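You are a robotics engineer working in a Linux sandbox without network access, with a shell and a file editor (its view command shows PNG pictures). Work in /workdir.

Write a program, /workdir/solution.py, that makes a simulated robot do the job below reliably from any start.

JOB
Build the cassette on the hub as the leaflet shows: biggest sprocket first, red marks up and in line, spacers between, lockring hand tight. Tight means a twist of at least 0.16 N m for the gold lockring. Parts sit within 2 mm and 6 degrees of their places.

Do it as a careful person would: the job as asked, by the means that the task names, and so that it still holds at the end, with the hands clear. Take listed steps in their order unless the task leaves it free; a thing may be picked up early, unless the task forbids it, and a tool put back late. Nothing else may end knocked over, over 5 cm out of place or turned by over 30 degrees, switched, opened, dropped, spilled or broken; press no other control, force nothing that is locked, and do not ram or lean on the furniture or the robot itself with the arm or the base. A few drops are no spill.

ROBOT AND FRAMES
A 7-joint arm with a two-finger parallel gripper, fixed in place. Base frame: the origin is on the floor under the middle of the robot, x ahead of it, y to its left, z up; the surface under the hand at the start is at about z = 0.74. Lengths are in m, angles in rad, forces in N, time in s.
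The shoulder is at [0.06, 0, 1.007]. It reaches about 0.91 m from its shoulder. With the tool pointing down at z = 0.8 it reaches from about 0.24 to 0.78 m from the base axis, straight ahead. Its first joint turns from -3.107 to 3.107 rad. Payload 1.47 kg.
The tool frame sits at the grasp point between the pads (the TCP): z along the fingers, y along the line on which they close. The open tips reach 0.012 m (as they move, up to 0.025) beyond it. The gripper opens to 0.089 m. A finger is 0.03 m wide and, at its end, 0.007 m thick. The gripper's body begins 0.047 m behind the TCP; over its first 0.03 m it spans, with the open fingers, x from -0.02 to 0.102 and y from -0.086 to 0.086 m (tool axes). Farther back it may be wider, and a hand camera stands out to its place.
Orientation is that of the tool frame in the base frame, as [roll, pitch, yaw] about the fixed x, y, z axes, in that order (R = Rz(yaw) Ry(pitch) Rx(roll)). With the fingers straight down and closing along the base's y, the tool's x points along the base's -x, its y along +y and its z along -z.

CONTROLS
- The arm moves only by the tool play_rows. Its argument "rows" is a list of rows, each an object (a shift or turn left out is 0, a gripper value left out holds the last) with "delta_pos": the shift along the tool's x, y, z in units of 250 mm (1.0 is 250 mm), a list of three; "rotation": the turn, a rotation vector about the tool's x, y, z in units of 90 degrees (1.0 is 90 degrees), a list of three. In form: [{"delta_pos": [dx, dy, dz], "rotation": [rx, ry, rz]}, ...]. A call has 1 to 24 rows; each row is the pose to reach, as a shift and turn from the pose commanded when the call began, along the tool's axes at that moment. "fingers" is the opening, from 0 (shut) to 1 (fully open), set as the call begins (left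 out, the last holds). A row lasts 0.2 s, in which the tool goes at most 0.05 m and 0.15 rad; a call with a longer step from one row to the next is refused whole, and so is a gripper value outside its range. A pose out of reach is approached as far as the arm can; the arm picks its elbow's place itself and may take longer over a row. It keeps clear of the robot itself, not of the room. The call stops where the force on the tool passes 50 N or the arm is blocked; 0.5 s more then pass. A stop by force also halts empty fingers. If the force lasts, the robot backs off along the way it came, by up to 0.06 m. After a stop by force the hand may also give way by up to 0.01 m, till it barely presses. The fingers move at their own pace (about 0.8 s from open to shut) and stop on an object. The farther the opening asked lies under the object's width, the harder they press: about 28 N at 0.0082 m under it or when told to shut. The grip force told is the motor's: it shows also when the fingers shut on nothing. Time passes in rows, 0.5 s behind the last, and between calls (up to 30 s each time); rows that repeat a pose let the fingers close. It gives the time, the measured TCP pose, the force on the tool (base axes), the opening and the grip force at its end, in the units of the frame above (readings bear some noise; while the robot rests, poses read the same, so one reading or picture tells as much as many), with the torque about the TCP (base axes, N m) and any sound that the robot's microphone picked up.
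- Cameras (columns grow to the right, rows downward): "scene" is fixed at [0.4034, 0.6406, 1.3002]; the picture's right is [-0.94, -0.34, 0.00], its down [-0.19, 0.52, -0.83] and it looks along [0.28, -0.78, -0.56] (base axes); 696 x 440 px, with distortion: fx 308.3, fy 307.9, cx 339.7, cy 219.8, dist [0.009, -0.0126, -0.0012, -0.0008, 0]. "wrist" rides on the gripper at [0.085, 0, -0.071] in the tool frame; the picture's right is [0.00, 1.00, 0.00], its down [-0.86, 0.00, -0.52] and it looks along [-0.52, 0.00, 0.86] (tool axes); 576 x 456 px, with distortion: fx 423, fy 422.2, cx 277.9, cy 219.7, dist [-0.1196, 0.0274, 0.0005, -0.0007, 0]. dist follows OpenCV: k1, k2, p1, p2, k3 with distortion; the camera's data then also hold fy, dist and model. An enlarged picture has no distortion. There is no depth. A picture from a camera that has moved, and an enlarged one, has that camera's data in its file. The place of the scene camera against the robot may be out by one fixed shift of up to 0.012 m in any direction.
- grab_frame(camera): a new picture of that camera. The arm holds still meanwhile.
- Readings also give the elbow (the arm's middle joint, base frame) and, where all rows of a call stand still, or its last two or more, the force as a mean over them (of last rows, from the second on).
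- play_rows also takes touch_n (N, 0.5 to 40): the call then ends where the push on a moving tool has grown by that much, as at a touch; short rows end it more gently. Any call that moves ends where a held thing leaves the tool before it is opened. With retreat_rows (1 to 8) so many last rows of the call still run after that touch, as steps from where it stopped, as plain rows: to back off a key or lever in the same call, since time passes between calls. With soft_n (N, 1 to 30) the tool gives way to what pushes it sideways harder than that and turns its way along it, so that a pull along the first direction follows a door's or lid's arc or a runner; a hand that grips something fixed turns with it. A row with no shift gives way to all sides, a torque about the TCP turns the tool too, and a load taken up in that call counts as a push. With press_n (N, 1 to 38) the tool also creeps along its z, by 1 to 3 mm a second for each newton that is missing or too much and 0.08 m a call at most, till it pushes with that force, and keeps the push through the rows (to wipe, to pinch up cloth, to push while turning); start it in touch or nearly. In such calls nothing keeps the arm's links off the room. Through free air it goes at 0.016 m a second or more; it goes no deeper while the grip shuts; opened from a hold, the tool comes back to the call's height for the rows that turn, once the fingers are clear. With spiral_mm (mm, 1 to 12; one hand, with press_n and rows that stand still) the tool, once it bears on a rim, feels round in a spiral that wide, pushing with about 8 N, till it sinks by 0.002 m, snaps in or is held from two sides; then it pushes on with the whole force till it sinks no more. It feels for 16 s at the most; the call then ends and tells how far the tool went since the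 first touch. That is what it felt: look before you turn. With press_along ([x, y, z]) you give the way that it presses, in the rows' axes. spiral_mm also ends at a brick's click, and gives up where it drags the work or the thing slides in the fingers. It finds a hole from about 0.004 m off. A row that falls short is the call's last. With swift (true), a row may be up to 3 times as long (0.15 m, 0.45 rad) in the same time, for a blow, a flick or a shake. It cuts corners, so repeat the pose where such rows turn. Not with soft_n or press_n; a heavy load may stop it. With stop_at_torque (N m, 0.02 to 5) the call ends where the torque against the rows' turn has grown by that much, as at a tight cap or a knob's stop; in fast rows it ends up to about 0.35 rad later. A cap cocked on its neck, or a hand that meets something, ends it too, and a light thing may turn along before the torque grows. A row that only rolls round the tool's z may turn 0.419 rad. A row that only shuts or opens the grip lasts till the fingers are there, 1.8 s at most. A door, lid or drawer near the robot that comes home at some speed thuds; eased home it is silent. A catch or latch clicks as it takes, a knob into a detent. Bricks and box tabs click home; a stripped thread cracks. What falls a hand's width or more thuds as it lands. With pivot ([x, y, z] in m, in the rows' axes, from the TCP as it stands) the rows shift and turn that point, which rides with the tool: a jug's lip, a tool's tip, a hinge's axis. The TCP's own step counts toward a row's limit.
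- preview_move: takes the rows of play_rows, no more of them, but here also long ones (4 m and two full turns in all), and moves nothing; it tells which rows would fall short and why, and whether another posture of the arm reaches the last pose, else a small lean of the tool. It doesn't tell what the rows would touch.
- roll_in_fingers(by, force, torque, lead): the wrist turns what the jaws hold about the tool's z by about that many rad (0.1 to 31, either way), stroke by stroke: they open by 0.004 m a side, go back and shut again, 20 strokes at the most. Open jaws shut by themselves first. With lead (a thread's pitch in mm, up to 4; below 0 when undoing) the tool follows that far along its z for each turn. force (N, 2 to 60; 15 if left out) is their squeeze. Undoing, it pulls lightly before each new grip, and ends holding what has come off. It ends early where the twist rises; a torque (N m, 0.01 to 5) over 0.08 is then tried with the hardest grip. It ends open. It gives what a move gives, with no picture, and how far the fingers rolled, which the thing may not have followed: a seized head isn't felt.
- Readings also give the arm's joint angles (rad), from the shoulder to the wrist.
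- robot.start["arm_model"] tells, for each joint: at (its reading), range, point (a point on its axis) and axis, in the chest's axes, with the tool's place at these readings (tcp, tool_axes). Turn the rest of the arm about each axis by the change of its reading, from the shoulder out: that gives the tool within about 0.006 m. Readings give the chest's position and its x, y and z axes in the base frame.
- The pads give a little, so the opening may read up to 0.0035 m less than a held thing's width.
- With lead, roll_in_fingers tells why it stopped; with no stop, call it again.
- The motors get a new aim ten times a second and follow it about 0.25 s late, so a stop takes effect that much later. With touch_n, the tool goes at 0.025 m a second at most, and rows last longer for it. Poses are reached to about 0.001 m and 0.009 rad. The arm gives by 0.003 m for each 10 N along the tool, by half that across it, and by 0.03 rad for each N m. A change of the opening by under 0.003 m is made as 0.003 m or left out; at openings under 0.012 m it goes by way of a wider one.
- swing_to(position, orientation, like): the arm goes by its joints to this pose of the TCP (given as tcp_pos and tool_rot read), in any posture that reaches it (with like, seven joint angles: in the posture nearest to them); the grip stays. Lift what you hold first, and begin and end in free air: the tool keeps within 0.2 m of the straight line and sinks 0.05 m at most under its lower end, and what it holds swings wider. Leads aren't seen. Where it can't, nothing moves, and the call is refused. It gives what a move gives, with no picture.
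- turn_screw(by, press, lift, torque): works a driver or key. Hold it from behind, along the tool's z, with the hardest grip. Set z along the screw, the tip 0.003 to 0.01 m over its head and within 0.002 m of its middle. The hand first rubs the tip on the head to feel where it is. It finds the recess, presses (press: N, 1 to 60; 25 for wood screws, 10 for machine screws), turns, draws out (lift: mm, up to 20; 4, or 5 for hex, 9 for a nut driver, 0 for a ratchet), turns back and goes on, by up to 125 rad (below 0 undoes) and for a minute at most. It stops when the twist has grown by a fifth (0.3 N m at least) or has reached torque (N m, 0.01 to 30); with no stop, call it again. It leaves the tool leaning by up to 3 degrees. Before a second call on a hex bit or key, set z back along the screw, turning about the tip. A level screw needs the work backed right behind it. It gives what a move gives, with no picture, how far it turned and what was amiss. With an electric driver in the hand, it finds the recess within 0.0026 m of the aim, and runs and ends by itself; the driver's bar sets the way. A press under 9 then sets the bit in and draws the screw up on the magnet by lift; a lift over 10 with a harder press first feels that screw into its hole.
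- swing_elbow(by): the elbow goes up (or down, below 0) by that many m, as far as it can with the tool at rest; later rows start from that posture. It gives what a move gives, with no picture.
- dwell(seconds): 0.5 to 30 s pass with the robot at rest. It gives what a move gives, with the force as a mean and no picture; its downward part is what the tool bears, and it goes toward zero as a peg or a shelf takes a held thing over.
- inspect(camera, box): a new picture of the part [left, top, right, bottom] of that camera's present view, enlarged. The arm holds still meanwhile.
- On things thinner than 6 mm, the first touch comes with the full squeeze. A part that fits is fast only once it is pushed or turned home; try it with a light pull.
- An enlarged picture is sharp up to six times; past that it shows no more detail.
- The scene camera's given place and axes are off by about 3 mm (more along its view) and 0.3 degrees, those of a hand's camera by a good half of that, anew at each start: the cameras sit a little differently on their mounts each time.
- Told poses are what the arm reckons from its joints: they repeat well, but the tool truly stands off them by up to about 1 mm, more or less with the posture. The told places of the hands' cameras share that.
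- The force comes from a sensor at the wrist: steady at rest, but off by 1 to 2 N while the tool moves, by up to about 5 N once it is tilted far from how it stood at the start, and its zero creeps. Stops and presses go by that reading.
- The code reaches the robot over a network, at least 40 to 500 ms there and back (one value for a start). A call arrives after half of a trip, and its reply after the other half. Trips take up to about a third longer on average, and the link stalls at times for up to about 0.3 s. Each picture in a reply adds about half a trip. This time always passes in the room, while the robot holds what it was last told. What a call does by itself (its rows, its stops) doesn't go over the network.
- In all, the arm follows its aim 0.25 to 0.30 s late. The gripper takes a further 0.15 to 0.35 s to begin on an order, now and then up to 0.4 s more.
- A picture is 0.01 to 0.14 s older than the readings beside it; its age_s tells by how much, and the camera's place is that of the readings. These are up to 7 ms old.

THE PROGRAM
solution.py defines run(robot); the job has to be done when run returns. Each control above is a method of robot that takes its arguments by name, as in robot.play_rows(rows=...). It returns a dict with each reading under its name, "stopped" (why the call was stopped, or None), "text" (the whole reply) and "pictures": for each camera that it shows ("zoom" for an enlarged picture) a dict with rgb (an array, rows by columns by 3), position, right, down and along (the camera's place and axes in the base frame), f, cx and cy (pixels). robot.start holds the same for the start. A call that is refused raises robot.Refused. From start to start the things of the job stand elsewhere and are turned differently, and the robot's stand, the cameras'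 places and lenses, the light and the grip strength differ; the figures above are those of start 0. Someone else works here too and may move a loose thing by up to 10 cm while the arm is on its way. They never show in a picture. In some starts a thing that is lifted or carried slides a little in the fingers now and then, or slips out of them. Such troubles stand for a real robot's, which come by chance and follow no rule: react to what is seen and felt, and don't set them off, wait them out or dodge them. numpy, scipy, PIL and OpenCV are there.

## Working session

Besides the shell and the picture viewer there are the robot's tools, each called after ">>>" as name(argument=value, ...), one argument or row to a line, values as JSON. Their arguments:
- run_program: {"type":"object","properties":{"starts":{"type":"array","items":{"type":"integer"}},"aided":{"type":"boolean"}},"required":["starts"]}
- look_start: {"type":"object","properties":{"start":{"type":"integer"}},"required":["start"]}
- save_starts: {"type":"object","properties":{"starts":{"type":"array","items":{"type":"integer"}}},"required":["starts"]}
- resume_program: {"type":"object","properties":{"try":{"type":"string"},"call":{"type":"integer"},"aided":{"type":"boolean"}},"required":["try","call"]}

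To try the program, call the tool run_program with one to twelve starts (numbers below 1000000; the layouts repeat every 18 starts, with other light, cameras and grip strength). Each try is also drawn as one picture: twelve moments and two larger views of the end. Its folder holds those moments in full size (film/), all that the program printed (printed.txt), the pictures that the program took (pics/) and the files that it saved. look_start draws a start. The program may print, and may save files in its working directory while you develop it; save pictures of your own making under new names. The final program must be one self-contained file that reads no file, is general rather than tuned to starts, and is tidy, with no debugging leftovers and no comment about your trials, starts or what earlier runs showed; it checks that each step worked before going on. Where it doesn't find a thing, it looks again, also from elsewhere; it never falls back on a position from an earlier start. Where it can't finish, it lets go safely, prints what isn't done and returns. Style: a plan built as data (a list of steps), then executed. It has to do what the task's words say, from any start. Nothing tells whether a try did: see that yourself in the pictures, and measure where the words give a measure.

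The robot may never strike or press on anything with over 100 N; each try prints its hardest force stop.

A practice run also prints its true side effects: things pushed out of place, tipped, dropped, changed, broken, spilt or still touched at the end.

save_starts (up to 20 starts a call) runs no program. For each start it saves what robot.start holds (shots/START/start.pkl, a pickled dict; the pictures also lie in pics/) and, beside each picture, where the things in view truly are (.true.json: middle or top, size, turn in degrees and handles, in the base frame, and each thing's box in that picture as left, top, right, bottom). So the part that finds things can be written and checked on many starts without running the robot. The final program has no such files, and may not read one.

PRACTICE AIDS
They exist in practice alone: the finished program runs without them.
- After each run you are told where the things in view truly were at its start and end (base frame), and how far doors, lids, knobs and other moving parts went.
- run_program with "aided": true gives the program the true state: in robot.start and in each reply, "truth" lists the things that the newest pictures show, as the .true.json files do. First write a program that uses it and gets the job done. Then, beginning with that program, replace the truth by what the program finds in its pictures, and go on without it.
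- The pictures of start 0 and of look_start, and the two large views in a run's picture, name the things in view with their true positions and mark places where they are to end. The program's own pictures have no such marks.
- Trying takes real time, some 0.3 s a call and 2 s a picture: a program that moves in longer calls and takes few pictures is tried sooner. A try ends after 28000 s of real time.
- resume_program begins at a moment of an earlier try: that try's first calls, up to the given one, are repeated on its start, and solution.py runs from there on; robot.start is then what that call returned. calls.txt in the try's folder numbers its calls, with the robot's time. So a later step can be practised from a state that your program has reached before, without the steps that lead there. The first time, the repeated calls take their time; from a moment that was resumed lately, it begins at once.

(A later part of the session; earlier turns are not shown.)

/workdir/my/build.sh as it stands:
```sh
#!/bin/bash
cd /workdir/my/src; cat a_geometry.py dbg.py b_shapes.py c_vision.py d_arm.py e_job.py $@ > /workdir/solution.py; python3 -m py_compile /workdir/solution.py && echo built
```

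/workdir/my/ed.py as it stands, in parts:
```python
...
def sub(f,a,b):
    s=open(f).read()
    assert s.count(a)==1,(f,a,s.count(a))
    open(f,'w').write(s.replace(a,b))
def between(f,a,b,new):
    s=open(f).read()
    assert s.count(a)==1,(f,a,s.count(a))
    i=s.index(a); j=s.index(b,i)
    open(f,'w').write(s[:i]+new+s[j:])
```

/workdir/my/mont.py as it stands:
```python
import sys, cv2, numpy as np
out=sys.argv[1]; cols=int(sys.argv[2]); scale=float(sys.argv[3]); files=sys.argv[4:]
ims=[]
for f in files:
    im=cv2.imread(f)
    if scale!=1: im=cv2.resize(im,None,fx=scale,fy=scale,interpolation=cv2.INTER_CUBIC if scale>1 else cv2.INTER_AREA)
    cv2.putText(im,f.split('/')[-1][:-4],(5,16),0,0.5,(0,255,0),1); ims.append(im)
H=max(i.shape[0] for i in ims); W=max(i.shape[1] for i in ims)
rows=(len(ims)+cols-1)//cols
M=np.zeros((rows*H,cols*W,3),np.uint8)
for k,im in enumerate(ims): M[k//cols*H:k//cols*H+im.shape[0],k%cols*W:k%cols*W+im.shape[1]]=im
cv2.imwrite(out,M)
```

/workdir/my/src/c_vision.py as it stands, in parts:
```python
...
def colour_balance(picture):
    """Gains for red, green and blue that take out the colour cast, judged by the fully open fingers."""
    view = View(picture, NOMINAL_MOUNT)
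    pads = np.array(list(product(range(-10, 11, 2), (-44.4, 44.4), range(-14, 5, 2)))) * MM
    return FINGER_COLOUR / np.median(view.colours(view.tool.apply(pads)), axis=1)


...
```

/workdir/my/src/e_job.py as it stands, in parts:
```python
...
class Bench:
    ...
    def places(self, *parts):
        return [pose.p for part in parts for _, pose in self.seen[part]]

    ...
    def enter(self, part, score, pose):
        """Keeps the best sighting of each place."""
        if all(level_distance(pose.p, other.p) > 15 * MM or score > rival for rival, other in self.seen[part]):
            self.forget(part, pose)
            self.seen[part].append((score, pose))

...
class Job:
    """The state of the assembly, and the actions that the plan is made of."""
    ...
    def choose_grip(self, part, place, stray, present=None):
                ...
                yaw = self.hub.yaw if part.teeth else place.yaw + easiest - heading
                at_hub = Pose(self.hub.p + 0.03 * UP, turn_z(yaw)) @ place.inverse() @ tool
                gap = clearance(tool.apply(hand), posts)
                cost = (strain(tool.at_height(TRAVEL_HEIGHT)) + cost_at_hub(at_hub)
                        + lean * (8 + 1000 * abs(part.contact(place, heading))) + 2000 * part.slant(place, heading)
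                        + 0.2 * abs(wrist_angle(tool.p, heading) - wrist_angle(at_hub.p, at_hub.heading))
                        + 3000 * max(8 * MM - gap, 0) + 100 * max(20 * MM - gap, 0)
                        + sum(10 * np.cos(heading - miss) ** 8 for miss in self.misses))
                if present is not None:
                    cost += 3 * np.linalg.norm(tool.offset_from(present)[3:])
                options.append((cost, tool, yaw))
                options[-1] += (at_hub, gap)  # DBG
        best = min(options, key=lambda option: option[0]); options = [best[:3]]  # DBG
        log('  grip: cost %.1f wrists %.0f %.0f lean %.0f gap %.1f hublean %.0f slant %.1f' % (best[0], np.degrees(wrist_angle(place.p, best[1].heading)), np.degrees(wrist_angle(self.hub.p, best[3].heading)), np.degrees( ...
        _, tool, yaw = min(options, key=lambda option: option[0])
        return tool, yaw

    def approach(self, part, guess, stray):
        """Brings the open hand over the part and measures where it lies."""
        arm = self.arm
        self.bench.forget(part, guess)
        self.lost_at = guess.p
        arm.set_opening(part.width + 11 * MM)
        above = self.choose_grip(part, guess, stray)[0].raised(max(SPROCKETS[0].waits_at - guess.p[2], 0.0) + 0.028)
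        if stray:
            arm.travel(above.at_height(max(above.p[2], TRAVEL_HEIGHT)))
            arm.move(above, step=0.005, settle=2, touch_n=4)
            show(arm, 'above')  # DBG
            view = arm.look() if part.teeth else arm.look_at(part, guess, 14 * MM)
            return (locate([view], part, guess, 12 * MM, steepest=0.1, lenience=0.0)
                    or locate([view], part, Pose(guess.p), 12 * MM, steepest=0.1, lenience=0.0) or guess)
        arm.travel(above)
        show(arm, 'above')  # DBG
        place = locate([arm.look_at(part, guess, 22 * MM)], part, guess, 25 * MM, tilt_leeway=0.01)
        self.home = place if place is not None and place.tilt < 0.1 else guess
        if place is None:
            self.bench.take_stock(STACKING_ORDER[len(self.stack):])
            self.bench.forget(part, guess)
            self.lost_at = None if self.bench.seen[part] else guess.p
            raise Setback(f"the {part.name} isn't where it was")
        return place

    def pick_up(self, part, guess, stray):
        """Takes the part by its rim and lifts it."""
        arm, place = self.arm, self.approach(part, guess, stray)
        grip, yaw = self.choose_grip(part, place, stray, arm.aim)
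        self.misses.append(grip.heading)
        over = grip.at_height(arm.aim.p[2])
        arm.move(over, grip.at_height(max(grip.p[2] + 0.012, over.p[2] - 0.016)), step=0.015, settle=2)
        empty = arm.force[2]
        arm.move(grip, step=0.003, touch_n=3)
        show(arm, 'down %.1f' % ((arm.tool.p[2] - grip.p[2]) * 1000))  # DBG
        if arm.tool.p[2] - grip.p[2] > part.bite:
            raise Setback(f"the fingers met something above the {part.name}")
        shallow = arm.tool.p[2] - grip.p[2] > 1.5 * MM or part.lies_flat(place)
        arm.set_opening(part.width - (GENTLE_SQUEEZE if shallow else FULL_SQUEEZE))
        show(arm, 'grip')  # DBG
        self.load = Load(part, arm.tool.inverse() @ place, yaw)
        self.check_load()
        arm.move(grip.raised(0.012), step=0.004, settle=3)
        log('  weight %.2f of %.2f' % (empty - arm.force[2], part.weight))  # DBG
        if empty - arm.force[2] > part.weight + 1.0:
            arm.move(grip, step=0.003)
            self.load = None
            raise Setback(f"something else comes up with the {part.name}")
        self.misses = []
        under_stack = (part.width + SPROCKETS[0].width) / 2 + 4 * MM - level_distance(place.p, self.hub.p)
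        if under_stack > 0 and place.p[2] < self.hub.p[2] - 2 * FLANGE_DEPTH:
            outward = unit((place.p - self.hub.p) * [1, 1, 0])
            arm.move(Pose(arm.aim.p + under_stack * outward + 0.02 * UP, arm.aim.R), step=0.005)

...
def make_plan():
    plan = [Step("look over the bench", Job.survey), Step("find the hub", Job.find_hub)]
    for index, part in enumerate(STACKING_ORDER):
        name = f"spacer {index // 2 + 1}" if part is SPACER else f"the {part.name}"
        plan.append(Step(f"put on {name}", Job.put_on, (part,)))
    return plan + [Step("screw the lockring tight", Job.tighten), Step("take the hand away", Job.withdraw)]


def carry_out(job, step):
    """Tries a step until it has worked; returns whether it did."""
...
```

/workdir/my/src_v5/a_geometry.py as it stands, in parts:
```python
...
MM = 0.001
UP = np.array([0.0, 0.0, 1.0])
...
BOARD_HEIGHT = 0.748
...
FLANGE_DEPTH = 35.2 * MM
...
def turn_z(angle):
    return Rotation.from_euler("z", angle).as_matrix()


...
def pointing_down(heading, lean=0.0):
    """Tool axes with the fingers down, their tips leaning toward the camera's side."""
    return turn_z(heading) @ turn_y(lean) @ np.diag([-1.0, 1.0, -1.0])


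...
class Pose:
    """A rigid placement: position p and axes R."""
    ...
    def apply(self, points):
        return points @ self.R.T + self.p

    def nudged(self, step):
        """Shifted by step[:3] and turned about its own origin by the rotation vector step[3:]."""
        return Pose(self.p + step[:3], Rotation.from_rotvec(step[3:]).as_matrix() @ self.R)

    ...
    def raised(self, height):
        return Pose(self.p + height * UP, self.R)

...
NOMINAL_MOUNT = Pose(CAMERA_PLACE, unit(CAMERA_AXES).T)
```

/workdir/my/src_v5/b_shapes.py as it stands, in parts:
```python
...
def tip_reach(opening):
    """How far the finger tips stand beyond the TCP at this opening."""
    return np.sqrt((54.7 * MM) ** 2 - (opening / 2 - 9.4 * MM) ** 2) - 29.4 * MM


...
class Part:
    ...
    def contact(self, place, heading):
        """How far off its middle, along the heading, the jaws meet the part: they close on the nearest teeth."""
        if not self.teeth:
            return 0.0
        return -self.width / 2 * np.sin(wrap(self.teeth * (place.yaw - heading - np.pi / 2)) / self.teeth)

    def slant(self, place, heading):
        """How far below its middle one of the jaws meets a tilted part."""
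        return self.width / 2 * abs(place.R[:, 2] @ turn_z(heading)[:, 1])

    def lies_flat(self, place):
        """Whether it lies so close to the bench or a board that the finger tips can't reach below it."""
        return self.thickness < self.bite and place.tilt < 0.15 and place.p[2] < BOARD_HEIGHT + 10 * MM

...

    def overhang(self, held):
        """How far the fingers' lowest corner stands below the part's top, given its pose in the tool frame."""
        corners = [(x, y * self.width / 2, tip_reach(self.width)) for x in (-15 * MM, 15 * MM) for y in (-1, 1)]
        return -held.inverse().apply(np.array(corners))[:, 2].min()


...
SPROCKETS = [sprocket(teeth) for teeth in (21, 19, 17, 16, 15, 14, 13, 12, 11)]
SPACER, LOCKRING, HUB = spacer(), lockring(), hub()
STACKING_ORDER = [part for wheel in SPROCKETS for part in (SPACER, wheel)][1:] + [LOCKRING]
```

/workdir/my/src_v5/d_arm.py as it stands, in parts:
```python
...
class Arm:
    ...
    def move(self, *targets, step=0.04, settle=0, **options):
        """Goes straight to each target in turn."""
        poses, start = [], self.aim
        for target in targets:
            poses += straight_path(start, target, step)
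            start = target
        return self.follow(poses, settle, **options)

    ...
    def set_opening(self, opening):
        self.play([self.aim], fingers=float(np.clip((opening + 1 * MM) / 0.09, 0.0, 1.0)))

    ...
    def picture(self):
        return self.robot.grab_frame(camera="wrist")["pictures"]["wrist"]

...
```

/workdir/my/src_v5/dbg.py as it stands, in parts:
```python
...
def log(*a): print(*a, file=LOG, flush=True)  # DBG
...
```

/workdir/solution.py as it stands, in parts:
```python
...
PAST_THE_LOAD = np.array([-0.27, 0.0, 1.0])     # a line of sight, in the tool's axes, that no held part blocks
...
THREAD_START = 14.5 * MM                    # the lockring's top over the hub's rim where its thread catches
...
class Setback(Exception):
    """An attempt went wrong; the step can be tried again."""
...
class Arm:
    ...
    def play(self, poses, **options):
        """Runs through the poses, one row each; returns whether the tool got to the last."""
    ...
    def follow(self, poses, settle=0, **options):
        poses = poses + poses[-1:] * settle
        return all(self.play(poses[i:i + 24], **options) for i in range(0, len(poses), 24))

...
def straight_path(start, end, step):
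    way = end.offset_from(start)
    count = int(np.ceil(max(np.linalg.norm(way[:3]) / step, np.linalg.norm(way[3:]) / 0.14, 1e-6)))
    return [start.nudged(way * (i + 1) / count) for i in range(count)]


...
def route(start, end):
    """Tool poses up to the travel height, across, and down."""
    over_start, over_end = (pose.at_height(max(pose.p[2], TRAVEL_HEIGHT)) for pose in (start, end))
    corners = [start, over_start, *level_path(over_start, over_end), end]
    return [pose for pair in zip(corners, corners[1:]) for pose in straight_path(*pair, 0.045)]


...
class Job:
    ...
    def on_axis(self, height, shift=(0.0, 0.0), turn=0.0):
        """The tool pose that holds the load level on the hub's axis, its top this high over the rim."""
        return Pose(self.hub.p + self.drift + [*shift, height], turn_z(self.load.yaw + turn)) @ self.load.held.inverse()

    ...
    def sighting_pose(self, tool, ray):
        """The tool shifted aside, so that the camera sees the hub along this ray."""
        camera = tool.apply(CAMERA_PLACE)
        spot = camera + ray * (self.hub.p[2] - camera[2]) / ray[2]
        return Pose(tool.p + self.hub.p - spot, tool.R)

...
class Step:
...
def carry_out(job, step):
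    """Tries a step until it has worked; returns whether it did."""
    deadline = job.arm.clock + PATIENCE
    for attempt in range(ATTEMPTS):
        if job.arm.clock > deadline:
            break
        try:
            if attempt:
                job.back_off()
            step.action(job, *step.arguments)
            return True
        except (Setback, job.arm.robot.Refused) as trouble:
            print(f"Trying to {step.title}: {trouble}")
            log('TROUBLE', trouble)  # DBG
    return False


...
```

```bash
cd /workdir/runs/065_start2037/pics; python3 /workdir/my/mont.py /tmp/m1.png 3 1 118_wrist.png 120_wrist.png 125_zoom.png 171_wrist.png 173_wrist.png 178_zoom.png
```

```text
(no output)
```

View /tmp/m1.png

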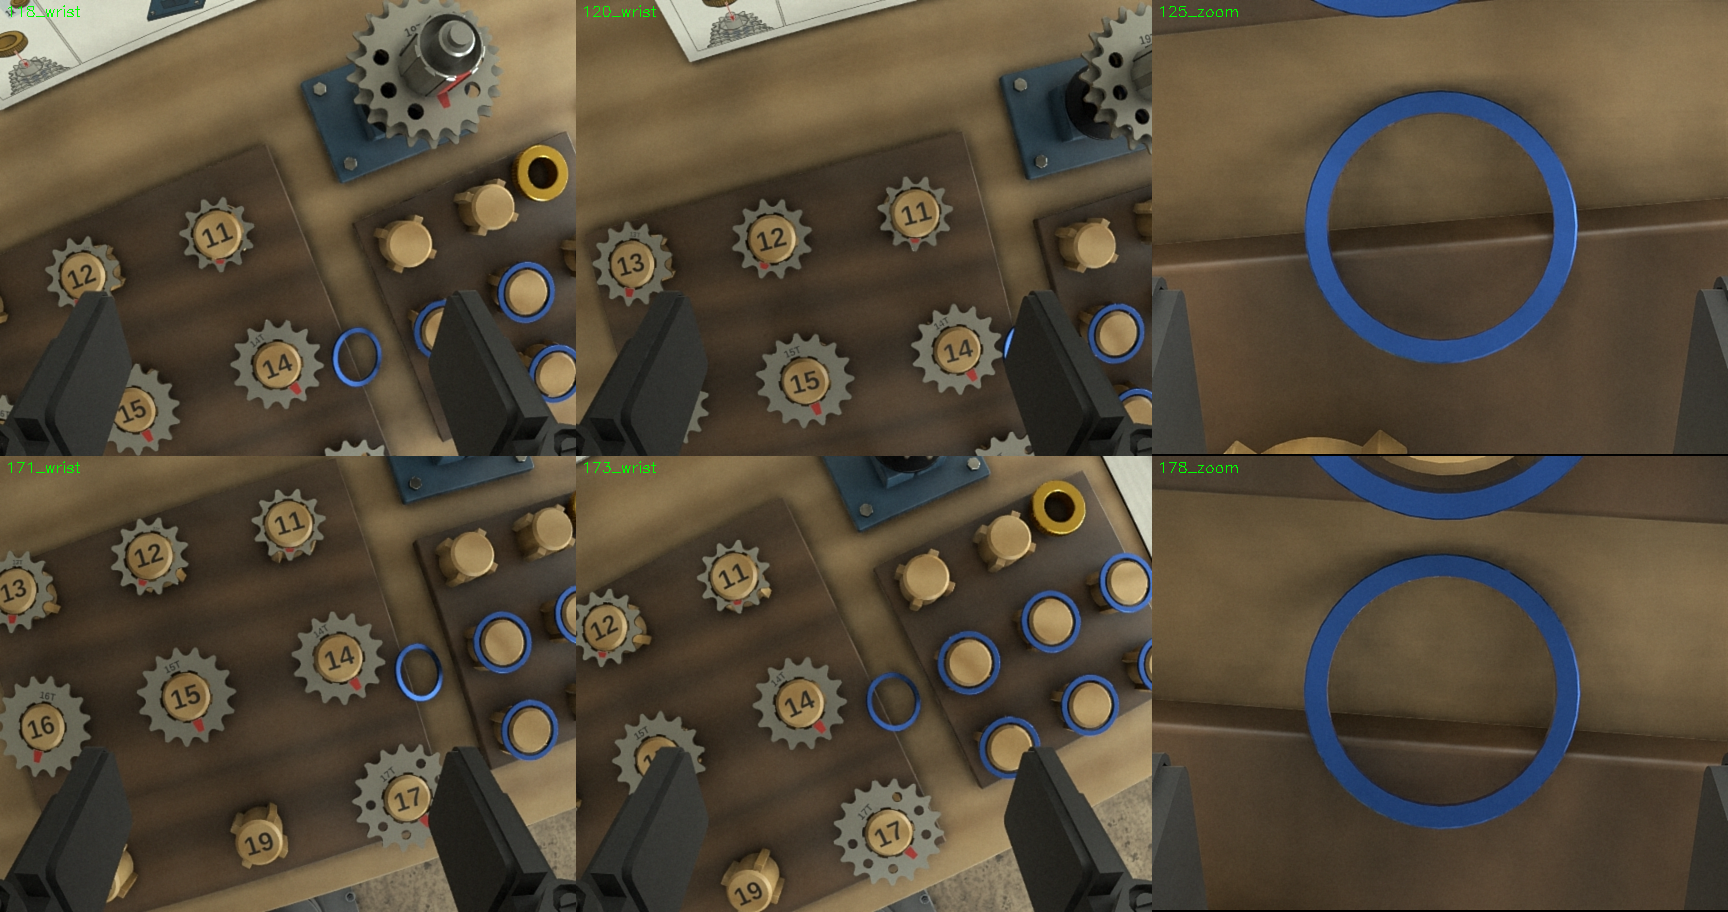

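```bash
cd /workdir/my/src; for f in x7 x8 x9 x10 x11; do echo "## $f"; cat $f.py; done; cat dbg.py; sed -n 92,118p ../../runs/065_start2037/calls.txt | cut -c1-150; head -32 ../../runs/065_start2037/log.txt | cut -c1-260
```

```text
## x7


def run(robot):
    job = Job(robot); plan = make_plan()
    job.arm.move(job.arm.aim.raised(0.1), settle=2)
    job.arm.set_opening(0.09)
    first = job.arm.picture()
    job.arm.mount, job.arm.balance = NOMINAL_MOUNT.nudged(np.array([-0.85, -1.21, 1.73, 3.17, 0.49, -0.58]) / 1000), colour_balance(first)
    job.bench.take_stock([HUB, SPROCKETS[7], SPROCKETS[8], SPACER, SPACER, LOCKRING])
    job.bench.pegs += [np.array([x, y, z]) for x, y, z in [[0.272, 0.419, 0.777], [0.477, 0.173, 0.771], [0.35, 0.336, 0.777], [0.421, 0.263, 0.777], [0.35, 0.5, 0.777], [0.522, 0.219, 0.771], [0.414, 0.422, 0.777], [0.567, 0.173, 0.771], [0.481, 0.346, 0.777], [0.613, 0.128, 0.771], [0.422, 0.561, 0.777], [0.567, 0.264, 0.771], [0.612, 0.219, 0.771]]]
    job.hub = Pose([0.66625, 0.32663, 0.85973], turn_z(np.radians(-135)))
    job.find_hub()
    top = -FLANGE_DEPTH
    for part in STACKING_ORDER[:12]:
        top += part.thickness; job.stack.append((part, top))
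    job.lost_at, job.home = np.array([0.6543, 0.314, 0.89]), Pose([0.4222, 0.5606, 0.7775])
    for step in plan[14:15]:
        log('=====', step.title); log('TROUBLE')
        print(carry_out(job, step))
## x8


_line_up = Job.line_up
TO_FLIP = {21, 15, 11}
def line_up(self):
    _line_up(self)
    if self.load.part.teeth in TO_FLIP:
        TO_FLIP.remove(self.load.part.teeth); log('INJECTED flip')
        self.load.face_up = False
Job.line_up = line_up
## x9

def run(robot):
    arm = Arm(robot)
    out = {}
    def shots(tag, points):
        p = arm.picture(); v = View(p, NOMINAL_MOUNT); out[tag] = [p]
        for pt in points:
            c = v.project(pt); h = 0.032 * v.pixels_per_metre(pt)
            box = np.clip(np.r_[c - h, c + h], 0, np.tile(v.size, 2))
            r = robot.inspect(camera="wrist", box=[int(x) for x in box])
            z = r["pictures"]["zoom"]; print(box, z["rgb"].shape, {k: z[k] for k in z if k in ('f', 'fy', 'cx', 'cy', 'dist')}, r["clock"] if "clock" in r else r["text"][:200])
            out[tag].append(z)
    hub = np.array([.6663, .3267, .859])
    shots('sight', [hub, arm.tool.apply(np.array([0, 0, 0.017]))])
    pickle.dump(out, open('z.pkl', 'wb'))
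## x10


def run(robot):
    arm = Arm(robot)
    arm.aim = Pose(arm.tool.p - np.array([0.36, -0.16, 0.15]) * MM, arm.tool.R)
    start = arm.aim
    for i, (depth, step) in enumerate([(6.3, 0.0004)] * 5 + [(7.55, 0.0004)] * 5 + [(7.55, 0.0006)] * 5):
        try:
            arm.move(start.raised(-depth * MM), step=step, touch_n=5)
            print(i, depth, step, arm.tool.p * 1000, arm.force, arm.opening, (arm.reply['stopped'] or '')[:60])
            if arm.squeeze < 4: break
            arm.move(start, step=0.002, settle=2)
        except Setback as e:
            print(i, depth, e, arm.tool.p * 1000, arm.force, arm.opening); break
## x11


def run(robot):
    print([l for l in robot.start["text"].split("\n") if "stop" in l or "tcp_pos" in l or "width" in l])


import pickle  # DBG
np.set_printoptions(suppress=True, precision=2, linewidth=200)  # DBG
LOG = open("log.txt", "w")  # DBG
def log(*a): print(*a, file=LOG, flush=True)  # DBG
def fmt(P): return f"{P.p*1000} yaw {np.degrees(P.yaw):.1f} tilt {np.degrees(P.R[:2,2])}"  # DBG
def dbg_note(s):  # DBG
    known = ('clock','tcp_pos','tool_rot','force:','torque','gripper_width','grasp_force','joint angles','elbow','joints allow','chest')  # DBG
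    ex = [x for x in s.reply['text'].split('\n') if not x.startswith(known)]  # DBG
    if ex and s.reply is not s.robot.start: log('   note:', [x[:200] for x in ex])  # DBG
def show(s, tag):  # DBG
    l = s.reply  # DBG
    log(' ', tag, 't', l['clock'], 'p', s.tool.p*1000, 'err', s.tool.offset_from(s.aim)*1000, 'F', l['force'], 'T', l['torque'], 'w', l['gripper_width'], 'g', l['grasp_force'], 'q', np.array(l['joint angles'])[[2,6]])  # DBG
92 175.0 s grab_frame
93 207.7 s swing_to
94 208.0 s grab_frame
95 209.3 s swing_to
96 209.6 s grab_frame
97 241.4 s play_rows
98 246.1 s play_rows
99 250.9 s play_rows
100 251.3 s inspect
101 254.2 s play_rows
102 257.8 s play_rows
103 260.8 s play_rows
104 261.9 s play_rows
105 263.4 s play_rows
106 267.6 s play_rows
107 269.5 s play_rows
108 271.2 s play_rows
109 273.7 s swing_to
110 274.1 s grab_frame
111 276.1 s swing_to
112 276.5 s grab_frame
113 285.1 s play_rows
114 289.4 s play_rows
115 294.3 s play_rows
116 294.6 s inspect
117 297.3 s play_rows
118 300.8 s play_rows
===== look over the bench
   note: ['mean force: [-0.02, 0.02, -0.01]']
survey 14.999999999999998 0.43 [0, 0, 1, 1, 0, 0, 1, 0, 0, 0, 7, 1]
survey 10.0 0.68 [1, 0, 1, 1, 0, 0, 1, 0, 0, 0, 8, 1]
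survey 29.999999999999996 0.68 [1, 0, 1, 1, 0, 1, 1, 0, 1, 1, 8, 1]
survey -10.0 0.68 [1, 0, 1, 1, 0, 1, 1, 0, 1, 1, 8, 1]
survey 45.0 0.43 [1, 1, 1, 1, 1, 1, 1, 1, 1, 1, 8, 1]
  stock hub [(0.61, array([773., 220.]), -136)]
  stock 21-tooth sprocket [(0.86, array([366., 297.]), -152)]
  stock 19-tooth sprocket [(0.89, array([444., 214.]), -149)]
  stock 17-tooth sprocket [(0.83, array([515., 141.]), -114)]
  stock 16-tooth sprocket [(0.92, array([443., 378.]), -163)]
  stock 15-tooth sprocket [(0.85, array([507., 301.]), -129)]
  stock 14-tooth sprocket [(0.91, array([576., 225.]), -119)]
  stock 13-tooth sprocket [(0.87, array([515., 439.]), -156)]
  stock 12-tooth sprocket [(0.87, array([578., 366.]), -165)]
  stock 11-tooth sprocket [(0.85, array([639., 294.]), -151)]
  stock spacer [(0.94, array([730., 130.]), 0), (0.93, array([595.,  82.]), 0), (0.91, array([687.,  -6.]), 0), (0.9, array([731.,  40.]), 0), (0.96, array([685.,  84.]), 0), (0.95, array([639., 128.]), 0), (0.95, array([683., 175.]), 0), (0.94, array([641.,  
  stock lockring [(0.95, array([770., 100.]), 0)]
mount [ 2.03 -0.9  -1.84 -1.22  0.75 -0.02]
===== find the hub
hub candidates [(0.7429693341255188, '[772.1 220.  857. ] yaw 0.0 tilt [0. 0.]')]
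   hub [771.62 220.02 858.88] yaw -134.9 tilt [ 0.02 -0.  ] share 0.90 moved [-0.03  0.09 -0.69]
hub [771.65 219.93 859.57] yaw -135.1 tilt [0. 0.] True r 0.7448559687928554
===== put on the 21-tooth sprocket
   note: ['mean force: [-0.16, -0.51, -0.12]']
  grip: cost 3.4 wrists 51 6 lean 16 gap 25.4 hublean 16 slant 0.0
   note: ['mean force: [0.09, -0.29, -0.35]']
  above t 35.6 p [368.4 296.  815.8] err [ 0.26  0.    0.29 -1.38  1.42 -1.24] F [0.2, -0.4, 0.2] T [0.05, 0.03, 0.02] w 0.0887 g 0.1 q [1.09 1.53]
   locate 21-tooth sprocket [365.89 297.51 777.17] yaw -151.4 tilt [-0.   -0.02] share 0.99 True shift [-0.12  0.58  0.67] level 0.00
  grip: cost 3.4 wrists 50 6 lean 16 gap 25.7 hublean 16 slant 0.0
   note: ['mean force: [0.01, -0.33, 0.01]']
```

```bash
cd /workdir/my; cp -r src src_v6; python3 - <<'PY'
from ed import *
between('b_shapes.py','    def lies_flat(self, place):','    def overhang(self, held):','''    def lies_low(self, place):
        """Whether it lies so close to the bench or a board that the finger tips may not reach below it."""
        return self.thickness < self.bite and place.p[2] < BOARD_HEIGHT + (10 if place.tilt < 0.15 else 7) * MM

    def grip(self, place, heading, lean):
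        """The tool pose that holds the part where it lies.

        A leaning hand grips near its low corner. So does one that has to keep off the edge that a part leans on.
        """
        corner, leaning = -11 * MM, min(lean / 0.35, 1.0)
        if self.lies_low(place):
            corner, leaning = -13 * MM, float(max(lean, place.tilt) > 0.15)
        axes = pointing_down(heading, lean)
        spot = place.apply(turn_z(heading - place.yaw)[:, 0] * leaning * self.contact(place, heading))
        spot -= (self.bite + self.slant(place, heading)) * UP
        return Pose(spot - axes @ [corner * leaning, 0.0, tip_reach(self.width)], axes)

''')
sub('e_job.py','part.lies_flat(place)','part.lies_low(place)')
sub('e_job.py','''                if present is not None:
                    cost +=''','''                if part.lies_low(place):        # the fingers' breadth is to be on a leaning part's low side
                    cost += 40 * max(-place.R[:, 2] @ tool.R[:, 0], 0)
                if present is not None:
                    cost +=''')
sub('e_job.py','''Pose(guess.p), 12 * MM, steepest=0.1, lenience=0.0) or guess)''','''Pose(guess.p), 12 * MM, steepest=0.55, lenience=0.0) or guess)''')
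PY
grep -n "def lies_low" -B2 -A22 src/b_shapes.py; cat ed.py; cat src/x6.py
cat > src/x12.py <<'PY'


def run(robot):
    job = Job(robot); plan = make_plan()
    job.arm.move(job.arm.aim.raised(0.1), settle=2)
    job.arm.set_opening(0.09)
    first = job.arm.picture()
    job.arm.mount, job.arm.balance = NOMINAL_MOUNT.nudged(np.array([ 2.03, -0.9,  -1.84, -1.22,  0.75, -0.02]) / 1000), colour_balance(first)
    b = job.bench
    for part, xy in zip(SPROCKETS, [(366,297),(444,214),(515,141),(443,378),(507,301),(576,225),(515,439),(578,366),(639,294)]):
        b.enter(part, 1.0, Pose([xy[0] * MM, xy[1] * MM, part.waits_at]))
    for xy in [(730,130),(683,175),(595,82),(687,-6),(731,40),(685,84),(639,128),(641,38)]:
        b.enter(SPACER, 1.0, Pose([xy[0] * MM, xy[1] * MM, SPACER.waits_at]))
    b.enter(LOCKRING, 1.0, Pose([0.77, 0.1, LOCKRING.waits_at]))
    b.pegs = b.places(*SPROCKETS, SPACER); b.rows = np.radians(-44)
    b.seen[SPACER] = b.seen[SPACER][2:]; b.seen[SPROCKETS[0]] = []; b.seen[SPROCKETS[1]] = []
    job.hub = Pose([0.77182, 0.21995, 0.8588], turn_z(np.radians(-135)))
    top = -FLANGE_DEPTH
    for part in STACKING_ORDER[:3]:
        top += part.thickness; job.stack.append((part, top))
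    job.lost_at, job.home = np.array([0.61, 0.17, 0.89]), Pose([0.68319, 0.17526, 0.77239])
    for step in plan[5:6]:
        log('=====', step.title); log('TROUBLE')
        print(carry_out(job, step))
PY
./build.sh x12.py; sed -n 84,93p ../runs/065_start2037/calls.txt
```

```text
119-        return self.width / 2 * abs(place.R[:, 2] @ turn_z(heading)[:, 1])
120-
121:    def lies_low(self, place):
122-        """Whether it lies so close to the bench or a board that the finger tips may not reach below it."""
123-        return self.thickness < self.bite and place.p[2] < BOARD_HEIGHT + (10 if place.tilt < 0.15 else 7) * MM
124-
125-    def grip(self, place, heading, lean):
126-        """The tool pose that holds the part where it lies.
127-
128-        A leaning hand grips near its low corner. So does one that has to keep off the edge that a part leans on.
129-        """
130-        corner, leaning = -11 * MM, min(lean / 0.35, 1.0)
131-        if self.lies_low(place):
132-            corner, leaning = -13 * MM, float(max(lean, place.tilt) > 0.15)
133-        axes = pointing_down(heading, lean)
134-        spot = place.apply(turn_z(heading - place.yaw)[:, 0] * leaning * self.contact(place, heading))
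135-        spot -= (self.bite + self.slant(place, heading)) * UP
136-        return Pose(spot - axes @ [corner * leaning, 0.0, tip_reach(self.width)], axes)
137-
138-    def overhang(self, held):
139-        """How far the fingers' lowest corner stands below the part's top, given its pose in the tool frame."""
140-        corners = [(x, y * self.width / 2, tip_reach(self.width)) for x in (-15 * MM, 15 * MM) for y in (-1, 1)]
141-        return -held.inverse().apply(np.array(corners))[:, 2].min()
142-
143-
import os
os.chdir('/workdir/my/src')
def sub(f,a,b):
    s=open(f).read()
    assert s.count(a)==1,(f,a,s.count(a))
    open(f,'w').write(s.replace(a,b))
def between(f,a,b,new):
    s=open(f).read()
    assert s.count(a)==1,(f,a,s.count(a))
    i=s.index(a); j=s.index(b,i)
    open(f,'w').write(s[:i]+new+s[j:])


def run(robot):
    job = Job(robot); arm = job.arm
    job.survey(); job.find_hub()
    def safe(f, *a, **k):
        try:
            f(*a, **k)
        except Setback:
            log('RESULT slipped at', arm.tool.p[2] * 1000)
            f(*a, **k)
    for part, spot, variants in ((SPACER, np.array([0.15, 0.48, 0.0]), [(0.47, -4, 13), (0.66, -4, 13), (0.85, -4, 13), (0.47, -4, 14.2), (0.66, -4, 14.2), (0.85, -4, 14.5), (0.47, -4, 11.8), (0.66, -4, 11.5), (0.85, -4, 16)]),
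                       (SPROCKETS[3], np.array([0.06, 0.56, 0.0]), [(0.47, -4, 13), (0.66, -4, 13), (0.85, -4, 13), (0.66, -4, 14.2), (0.85, -4, 14.5)])):
        job.lost_at = None
        job.pick_up(part)
        load = job.load
        h = heading_for(spot, 0.0)
        tool = Pose(spot, pointing_down(h)).at_height(0.79)
        arm.travel(tool)
        arm.move(tool.at_height(0.75), step=0.003, touch_n=2)
        table = arm.tool.p[2] - tip_reach(arm.opening)
        place = arm.tool @ load.held
        place = Pose(place.p, turn_z(place.yaw)).at_height(table + part.thickness)
        arm.set_opening(part.width + 11 * MM)
        arm.move(arm.aim.raised(0.04), step=0.01, settle=2); arm.catch_up()
        for lean, ask, wall in variants:
            seen = locate([arm.look()], part, place, 25 * MM, steepest=0.1, lenience=0.1)
            if seen is None:
                log('not seen'); break
            place = Pose(seen.p, turn_z(seen.yaw)).at_height(table + part.thickness)
            hh = h
            if part.teeth:
                hh = min(place.yaw + np.arange(2 * part.teeth) * np.pi / part.teeth, key=lambda a: abs(wrap(a - h)) + 200 * abs(part.contact(place, a)))
            grip = part.grip(place, hh, lean)
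            if lean:
                axes = pointing_down(hh, lean)
                grip = Pose(place.p - part.bite * UP - axes @ [-wall * MM, 0, tip_reach(part.width)], axes)
            wide = part.width + 11 * MM
            if False:
                grip = grip @ Pose([0, 13.5 * MM, 0]); wide = 22 * MM
                grip = grip.raised(-2 * MM + 3 * MM)
            arm.set_opening(wide)
            arm.move(grip.raised(0.03), grip.raised(0.012), step=0.015, settle=2); arm.park(grip.raised(0.012))
            arm.move(grip, step=0.003, touch_n=3)
            z0, f0 = arm.tool.p[2], arm.force[2]
            safe(arm.set_opening, part.width + ask * MM)
            z1, f1, w1, g1 = arm.tool.p[2], arm.force[2], arm.opening, arm.reply['grasp_force']
            safe(arm.move, grip.raised(0.03), step=0.004, settle=2); arm.catch_up()
            res = []
            for k in range(2):
                view = arm.look()
                held = locate([view], part, place.raised(0.028), 10 * MM, lenience=0.2)
                res.append(None if held is None else ('overhang %.1f' % (1000 * part.overhang(view.tool.inverse() @ held)), np.degrees(held.R[:2, 2])))
                if k == 0:
                    safe(arm.move, grip.raised(0.08), grip.raised(0.03), step=0.04, settle=2)
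            log('RESULT', part.name, (lean, ask, wall), 'tips %.1f -> %.1f F %.1f' % ((z0 - tip_reach(wide) - table) * 1000, (z1 - tip_reach(w1) - table) * 1000, f1), 'w', w1, arm.opening, 'g', g1, arm.reply['grasp_force'], res)
            safe(arm.move, grip.raised(0.004), step=0.01)
            safe(arm.move, grip, step=0.003, touch_n=2)
            arm.set_opening(wide)
            arm.move(grip.raised(0.02), part.grip(place, hh, 0.0).raised(0.045), step=0.01, settle=2); arm.catch_up()
            arm.set_opening(part.width + 11 * MM)
        job.load = None
built
84 162.2 s play_rows
85 164.1 s play_rows
86 164.4 s inspect
87 167.5 s play_rows
88 169.4 s play_rows
89 171.3 s swing_to
90 171.7 s grab_frame
91 174.6 s swing_to
92 175.0 s grab_frame
93 207.7 s swing_to
```

```bash
cd /workdir/my; python3 - <<'PY'
from ed import *
sub('e_job.py','''cost += 40 * max(-place.R[:, 2] @ tool.R[:, 0], 0)''','''cost += 20 * max(np.sin(place.tilt) - place.R[:, 2] @ tool.R[:, 0], 0)''')
PY
./build.sh x12.py
```

```text
built
```

>>> resume_program(
  try="065_start2037",
  call=96,
)

```text
start 2037: the program ran to its end; ended at 306 s after 48 calls; force stops 0; side effects: none; picture: runs/066_start2037/film.png
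truly, at the start (base frame, m): twenty-one tooth sprocket middle [0.366, 0.298, 0.777], turned -61.0 degrees; blue spacer middle [0.595, 0.083, 0.771], turned -44.0 degrees; nineteen tooth sprocket middle [0.444, 0.215, 0.777], turned -59.0 degrees; blue spacer middle [0.642, 0.039, 0.771], turned -44.0 degrees; seventeen tooth sprocket middle [0.515, 0.142, 0.777], turned -23.0 degrees; blue spacer middle [0.688, -0.006, 0.771], turned -44.0 degrees; sixteen tooth sprocket middle [0.444, 0.379, 0.777], turned -73.0 degrees; blue spacer middle [0.64, 0.129, 0.771], turned -44.0 degrees; fifteen tooth sprocket middle [0.508, 0.302, 0.777], turned -38.0 degrees; blue spacer middle [0.686, 0.085, 0.771], turned -44.0 degrees; fourteen tooth sprocket middle [0.576, 0.226, 0.777], turned -29.0 degrees; blue spacer middle [0.732, 0.041, 0.771], turned -44.0 degrees; thirteen tooth sprocket middle [0.515, 0.44, 0.777], turned -66.0 degrees; blue spacer middle [0.684, 0.175, 0.771], turned -44.0 degrees; twelve tooth sprocket middle [0.578, 0.367, 0.777], turned -76.0 degrees; blue spacer middle [0.73, 0.131, 0.771], turned -44.0 degrees
truly, at the end (base frame, m): twenty-one tooth sprocket middle [0.772, 0.221, 0.825], turned -45.0 degrees; blue spacer middle [0.595, 0.083, 0.771], turned -44.0 degrees; nineteen tooth sprocket middle [0.772, 0.221, 0.829], turned -45.0 degrees; blue spacer middle [0.642, 0.039, 0.771], turned -44.0 degrees; seventeen tooth sprocket middle [0.515, 0.142, 0.777], turned -23.0 degrees; blue spacer middle [0.688, -0.006, 0.771], turned -44.0 degrees; sixteen tooth sprocket middle [0.444, 0.379, 0.777], turned -73.0 degrees; blue spacer middle [0.64, 0.129, 0.771], turned -44.0 degrees; fifteen tooth sprocket middle [0.508, 0.302, 0.777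], turned -38.0 degrees; blue spacer middle [0.686, 0.085, 0.771], turned -44.0 degrees; fourteen tooth sprocket middle [0.576, 0.226, 0.777], turned -29.0 degrees; blue spacer middle [0.732, 0.041, 0.771], turned -44.0 degrees; thirteen tooth sprocket middle [0.515, 0.44, 0.777], turned -66.0 degrees; blue spacer middle [0.772, 0.22, 0.831], turned -47.0 degrees; twelve tooth sprocket middle [0.578, 0.367, 0.777], turned -76.0 degrees; eleven tooth sprocket middle [0.639, 0.295, 0.777], turned -60.0 degrees
Trying to put on spacer 2: the spacer has to be gripped afresh
True
```

```bash
cd /workdir/my; cat > src/x13.py <<'PY'


import time
_line_up, _locate, IGNORE, TODO = Job.line_up, locate, [], [False]
RNG = np.random.default_rng()
def locate(*a, **k):
    if 'others' in k: k['others'] = list(k['others']) + IGNORE
    return _locate(*a, **k)
def line_up(self):
    if not TODO[0]:
        return _line_up(self)
    TODO[0] = False
    arm, load = self.arm, self.load
    above = self.on_axis((THREAD_START if load.part is LOCKRING else load.part.thickness) + 26 * MM)
    sight = self.sighting_pose(above, above.R @ PAST_THE_LOAD)
    poses = route(arm.aim, sight) + straight_path(sight, above, 0.02)
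    k = int(RNG.integers(0, len(poses) - 1))
    if k: arm.follow(poses[:k])
    log('INJECTED drop', k, len(poses), arm.tool.p * 1000)
    arm.play(poses[k:k + 2], fingers=float((load.part.width + 8 * MM) / 0.09) if load.part.width < 0.082 else 1.0)
    raise Setback('injected')
Job.line_up = line_up
ATTEMPTS = 8
def run(robot):
    t0 = time.time()
    job, plan = Job(robot), make_plan()
    for step in plan[:-2]:
        log('=====', step.title)
        TODO[0] = True; t = time.time(); c = job.arm.clock
        ok = carry_out(job, step)
        log('RESULT', step.title, ok, round(time.time() - t), round(job.arm.clock - c))
        if not ok:
            print('FAILED', step.title)
            if job.lost_at is not None: IGNORE.append(job.lost_at)
            carry_out(job, Step("let go", Job.give_up))
            job.lost_at = job.home = None; job.misses = []
        if time.time() - t0 > 1300: break
PY
./build.sh x13.py; sed -i 's/^            print(f"Trying to {step.title}: {trouble}")/            pass/' ../solution.py
```

```text
built
```

>>> run_program(
  starts=[4020,4021],
)

```text
start 4020: the program ran to its end; ended at 1385 s after 568 calls; force stops 0; side effects: none; picture: runs/067_start4020/film.png
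truly, at the start (base frame, m): twenty-one tooth sprocket middle [0.281, 0.3, 0.777], turned -62.0 degrees; blue spacer middle [0.501, 0.056, 0.771], turned -38.0 degrees; nineteen tooth sprocket middle [0.357, 0.215, 0.777], turned -60.0 degrees; blue spacer middle [0.552, 0.016, 0.771], turned -38.0 degrees; seventeen tooth sprocket middle [0.427, 0.141, 0.777], turned -24.0 degrees; blue spacer middle [0.602, -0.024, 0.771], turned -38.0 degrees; sixteen tooth sprocket middle [0.36, 0.379, 0.777], turned -74.0 degrees; blue spacer middle [0.541, 0.106, 0.771], turned -38.0 degrees; fifteen tooth sprocket middle [0.422, 0.301, 0.777], turned -39.0 degrees; blue spacer middle [0.591, 0.066, 0.771], turned -38.0 degrees; fourteen tooth sprocket middle [0.489, 0.223, 0.777], turned -30.0 degrees; blue spacer middle [0.641, 0.026, 0.771], turned -38.0 degrees; thirteen tooth sprocket middle [0.433, 0.439, 0.777], turned -68.0 degrees; blue spacer middle [0.581, 0.156, 0.771], turned -38.0 degrees; twelve tooth sprocket middle [0.494, 0.365, 0.777], turned -77.0 degrees; blue spacer middle [0.631, 0.116, 0.771], turned -38.0 degrees
truly, at the end (base frame, m): twenty-one tooth sprocket middle [0.701, 0.221, 0.825], turned -45.0 degrees; blue spacer middle [0.496, 0.057, 0.771], turned -38.0 degrees; nineteen tooth sprocket middle [0.702, 0.221, 0.827], turned -45.0 degrees; blue spacer middle [0.546, 0.017, 0.771], turned -38.0 degrees; seventeen tooth sprocket middle [0.702, 0.221, 0.831], turned -45.0 degrees; blue spacer middle [0.596, -0.023, 0.771], turned -38.0 degrees; sixteen tooth sprocket middle [0.36, 0.379, 0.777], turned -74.0 degrees; blue spacer middle [0.534, 0.158, 0.749], turned 61.0 degrees; fifteen tooth sprocket middle [0.422, 0.301, 0.777],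 turned -39.0 degrees; blue spacer middle [0.628, 0.062, 0.763], turned -32.0 degrees; fourteen tooth sprocket middle [0.482, 0.232, 0.772], turned -22.0 degrees; blue spacer middle [0.637, 0.025, 0.771], turned -32.0 degrees; thirteen tooth sprocket middle [0.433, 0.439, 0.777], turned -68.0 degrees; twelve tooth sprocket middle [0.494, 0.365, 0.777], turned -77.0 degrees; blue spacer middle [0.632, 0.059, 0.763], turned 36.0 degrees; eleven tooth sprocket middle [0.554, 0.292, 0.777], turned -62.0 degrees
FAILED put on spacer 1
FAILED put on spacer 3

start 4021: the program ran to its end; ended at 1111 s after 584 calls; force stops 0; side effects: none; picture: runs/067_start4021/film.png
truly, at the start (base frame, m): twenty-one tooth sprocket middle [0.378, 0.313, 0.777], turned -62.0 degrees; blue spacer middle [0.584, 0.062, 0.771], turned -39.0 degrees; nineteen tooth sprocket middle [0.456, 0.23, 0.777], turned -59.0 degrees; blue spacer middle [0.633, 0.021, 0.771], turned -39.0 degrees; seventeen tooth sprocket middle [0.527, 0.156, 0.777], turned -23.0 degrees; blue spacer middle [0.683, -0.019, 0.771], turned -39.0 degrees; sixteen tooth sprocket middle [0.456, 0.394, 0.777], turned -74.0 degrees; blue spacer middle [0.624, 0.112, 0.771], turned -39.0 degrees; fifteen tooth sprocket middle [0.52, 0.316, 0.777], turned -38.0 degrees; blue spacer middle [0.674, 0.071, 0.771], turned -39.0 degrees; fourteen tooth sprocket middle [0.588, 0.24, 0.777], turned -29.0 degrees; blue spacer middle [0.723, 0.03, 0.771], turned -39.0 degrees; thirteen tooth sprocket middle [0.528, 0.455, 0.777], turned -67.0 degrees; blue spacer middle [0.665, 0.161, 0.771], turned -39.0 degrees; twelve tooth sprocket middle [0.59, 0.381, 0.777], turned -76.0 degrees; blue spacer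 middle [0.714, 0.121, 0.771], turned -39.0 degrees
truly, at the end (base frame, m): twenty-one tooth sprocket middle [0.772, 0.221, 0.825], turned -45.0 degrees; blue spacer middle [0.582, 0.059, 0.771], turned -38.0 degrees; nineteen tooth sprocket middle [0.695, 0.217, 0.746], turned -7.0 degrees; blue spacer middle [0.632, 0.02, 0.771], turned -38.0 degrees; seventeen tooth sprocket middle [0.772, 0.221, 0.832], turned -45.0 degrees; blue spacer middle [0.682, -0.02, 0.771], turned -38.0 degrees; sixteen tooth sprocket middle [0.772, 0.221, 0.836], turned -45.0 degrees; blue spacer middle [0.772, 0.22, 0.834], turned -72.0 degrees; fifteen tooth sprocket middle [0.52, 0.316, 0.777], turned -38.0 degrees; fourteen tooth sprocket middle [0.588, 0.24, 0.777], turned -29.0 degrees; blue spacer middle [0.722, 0.03, 0.771], turned -38.0 degrees; thirteen tooth sprocket middle [0.528, 0.455, 0.777], turned -67.0 degrees; twelve tooth sprocket middle [0.59, 0.381, 0.777], turned -76.0 degrees; eleven tooth sprocket middle [0.651, 0.309, 0.777], turned -61.0 degrees; gold lockring middle [0.777, 0.072, 0.756], turned -148.0 degrees; spacer board middle [0.671, 0.07, 0.757], turned -38.0 degrees
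FAILED put on the 19-tooth sprocket
```

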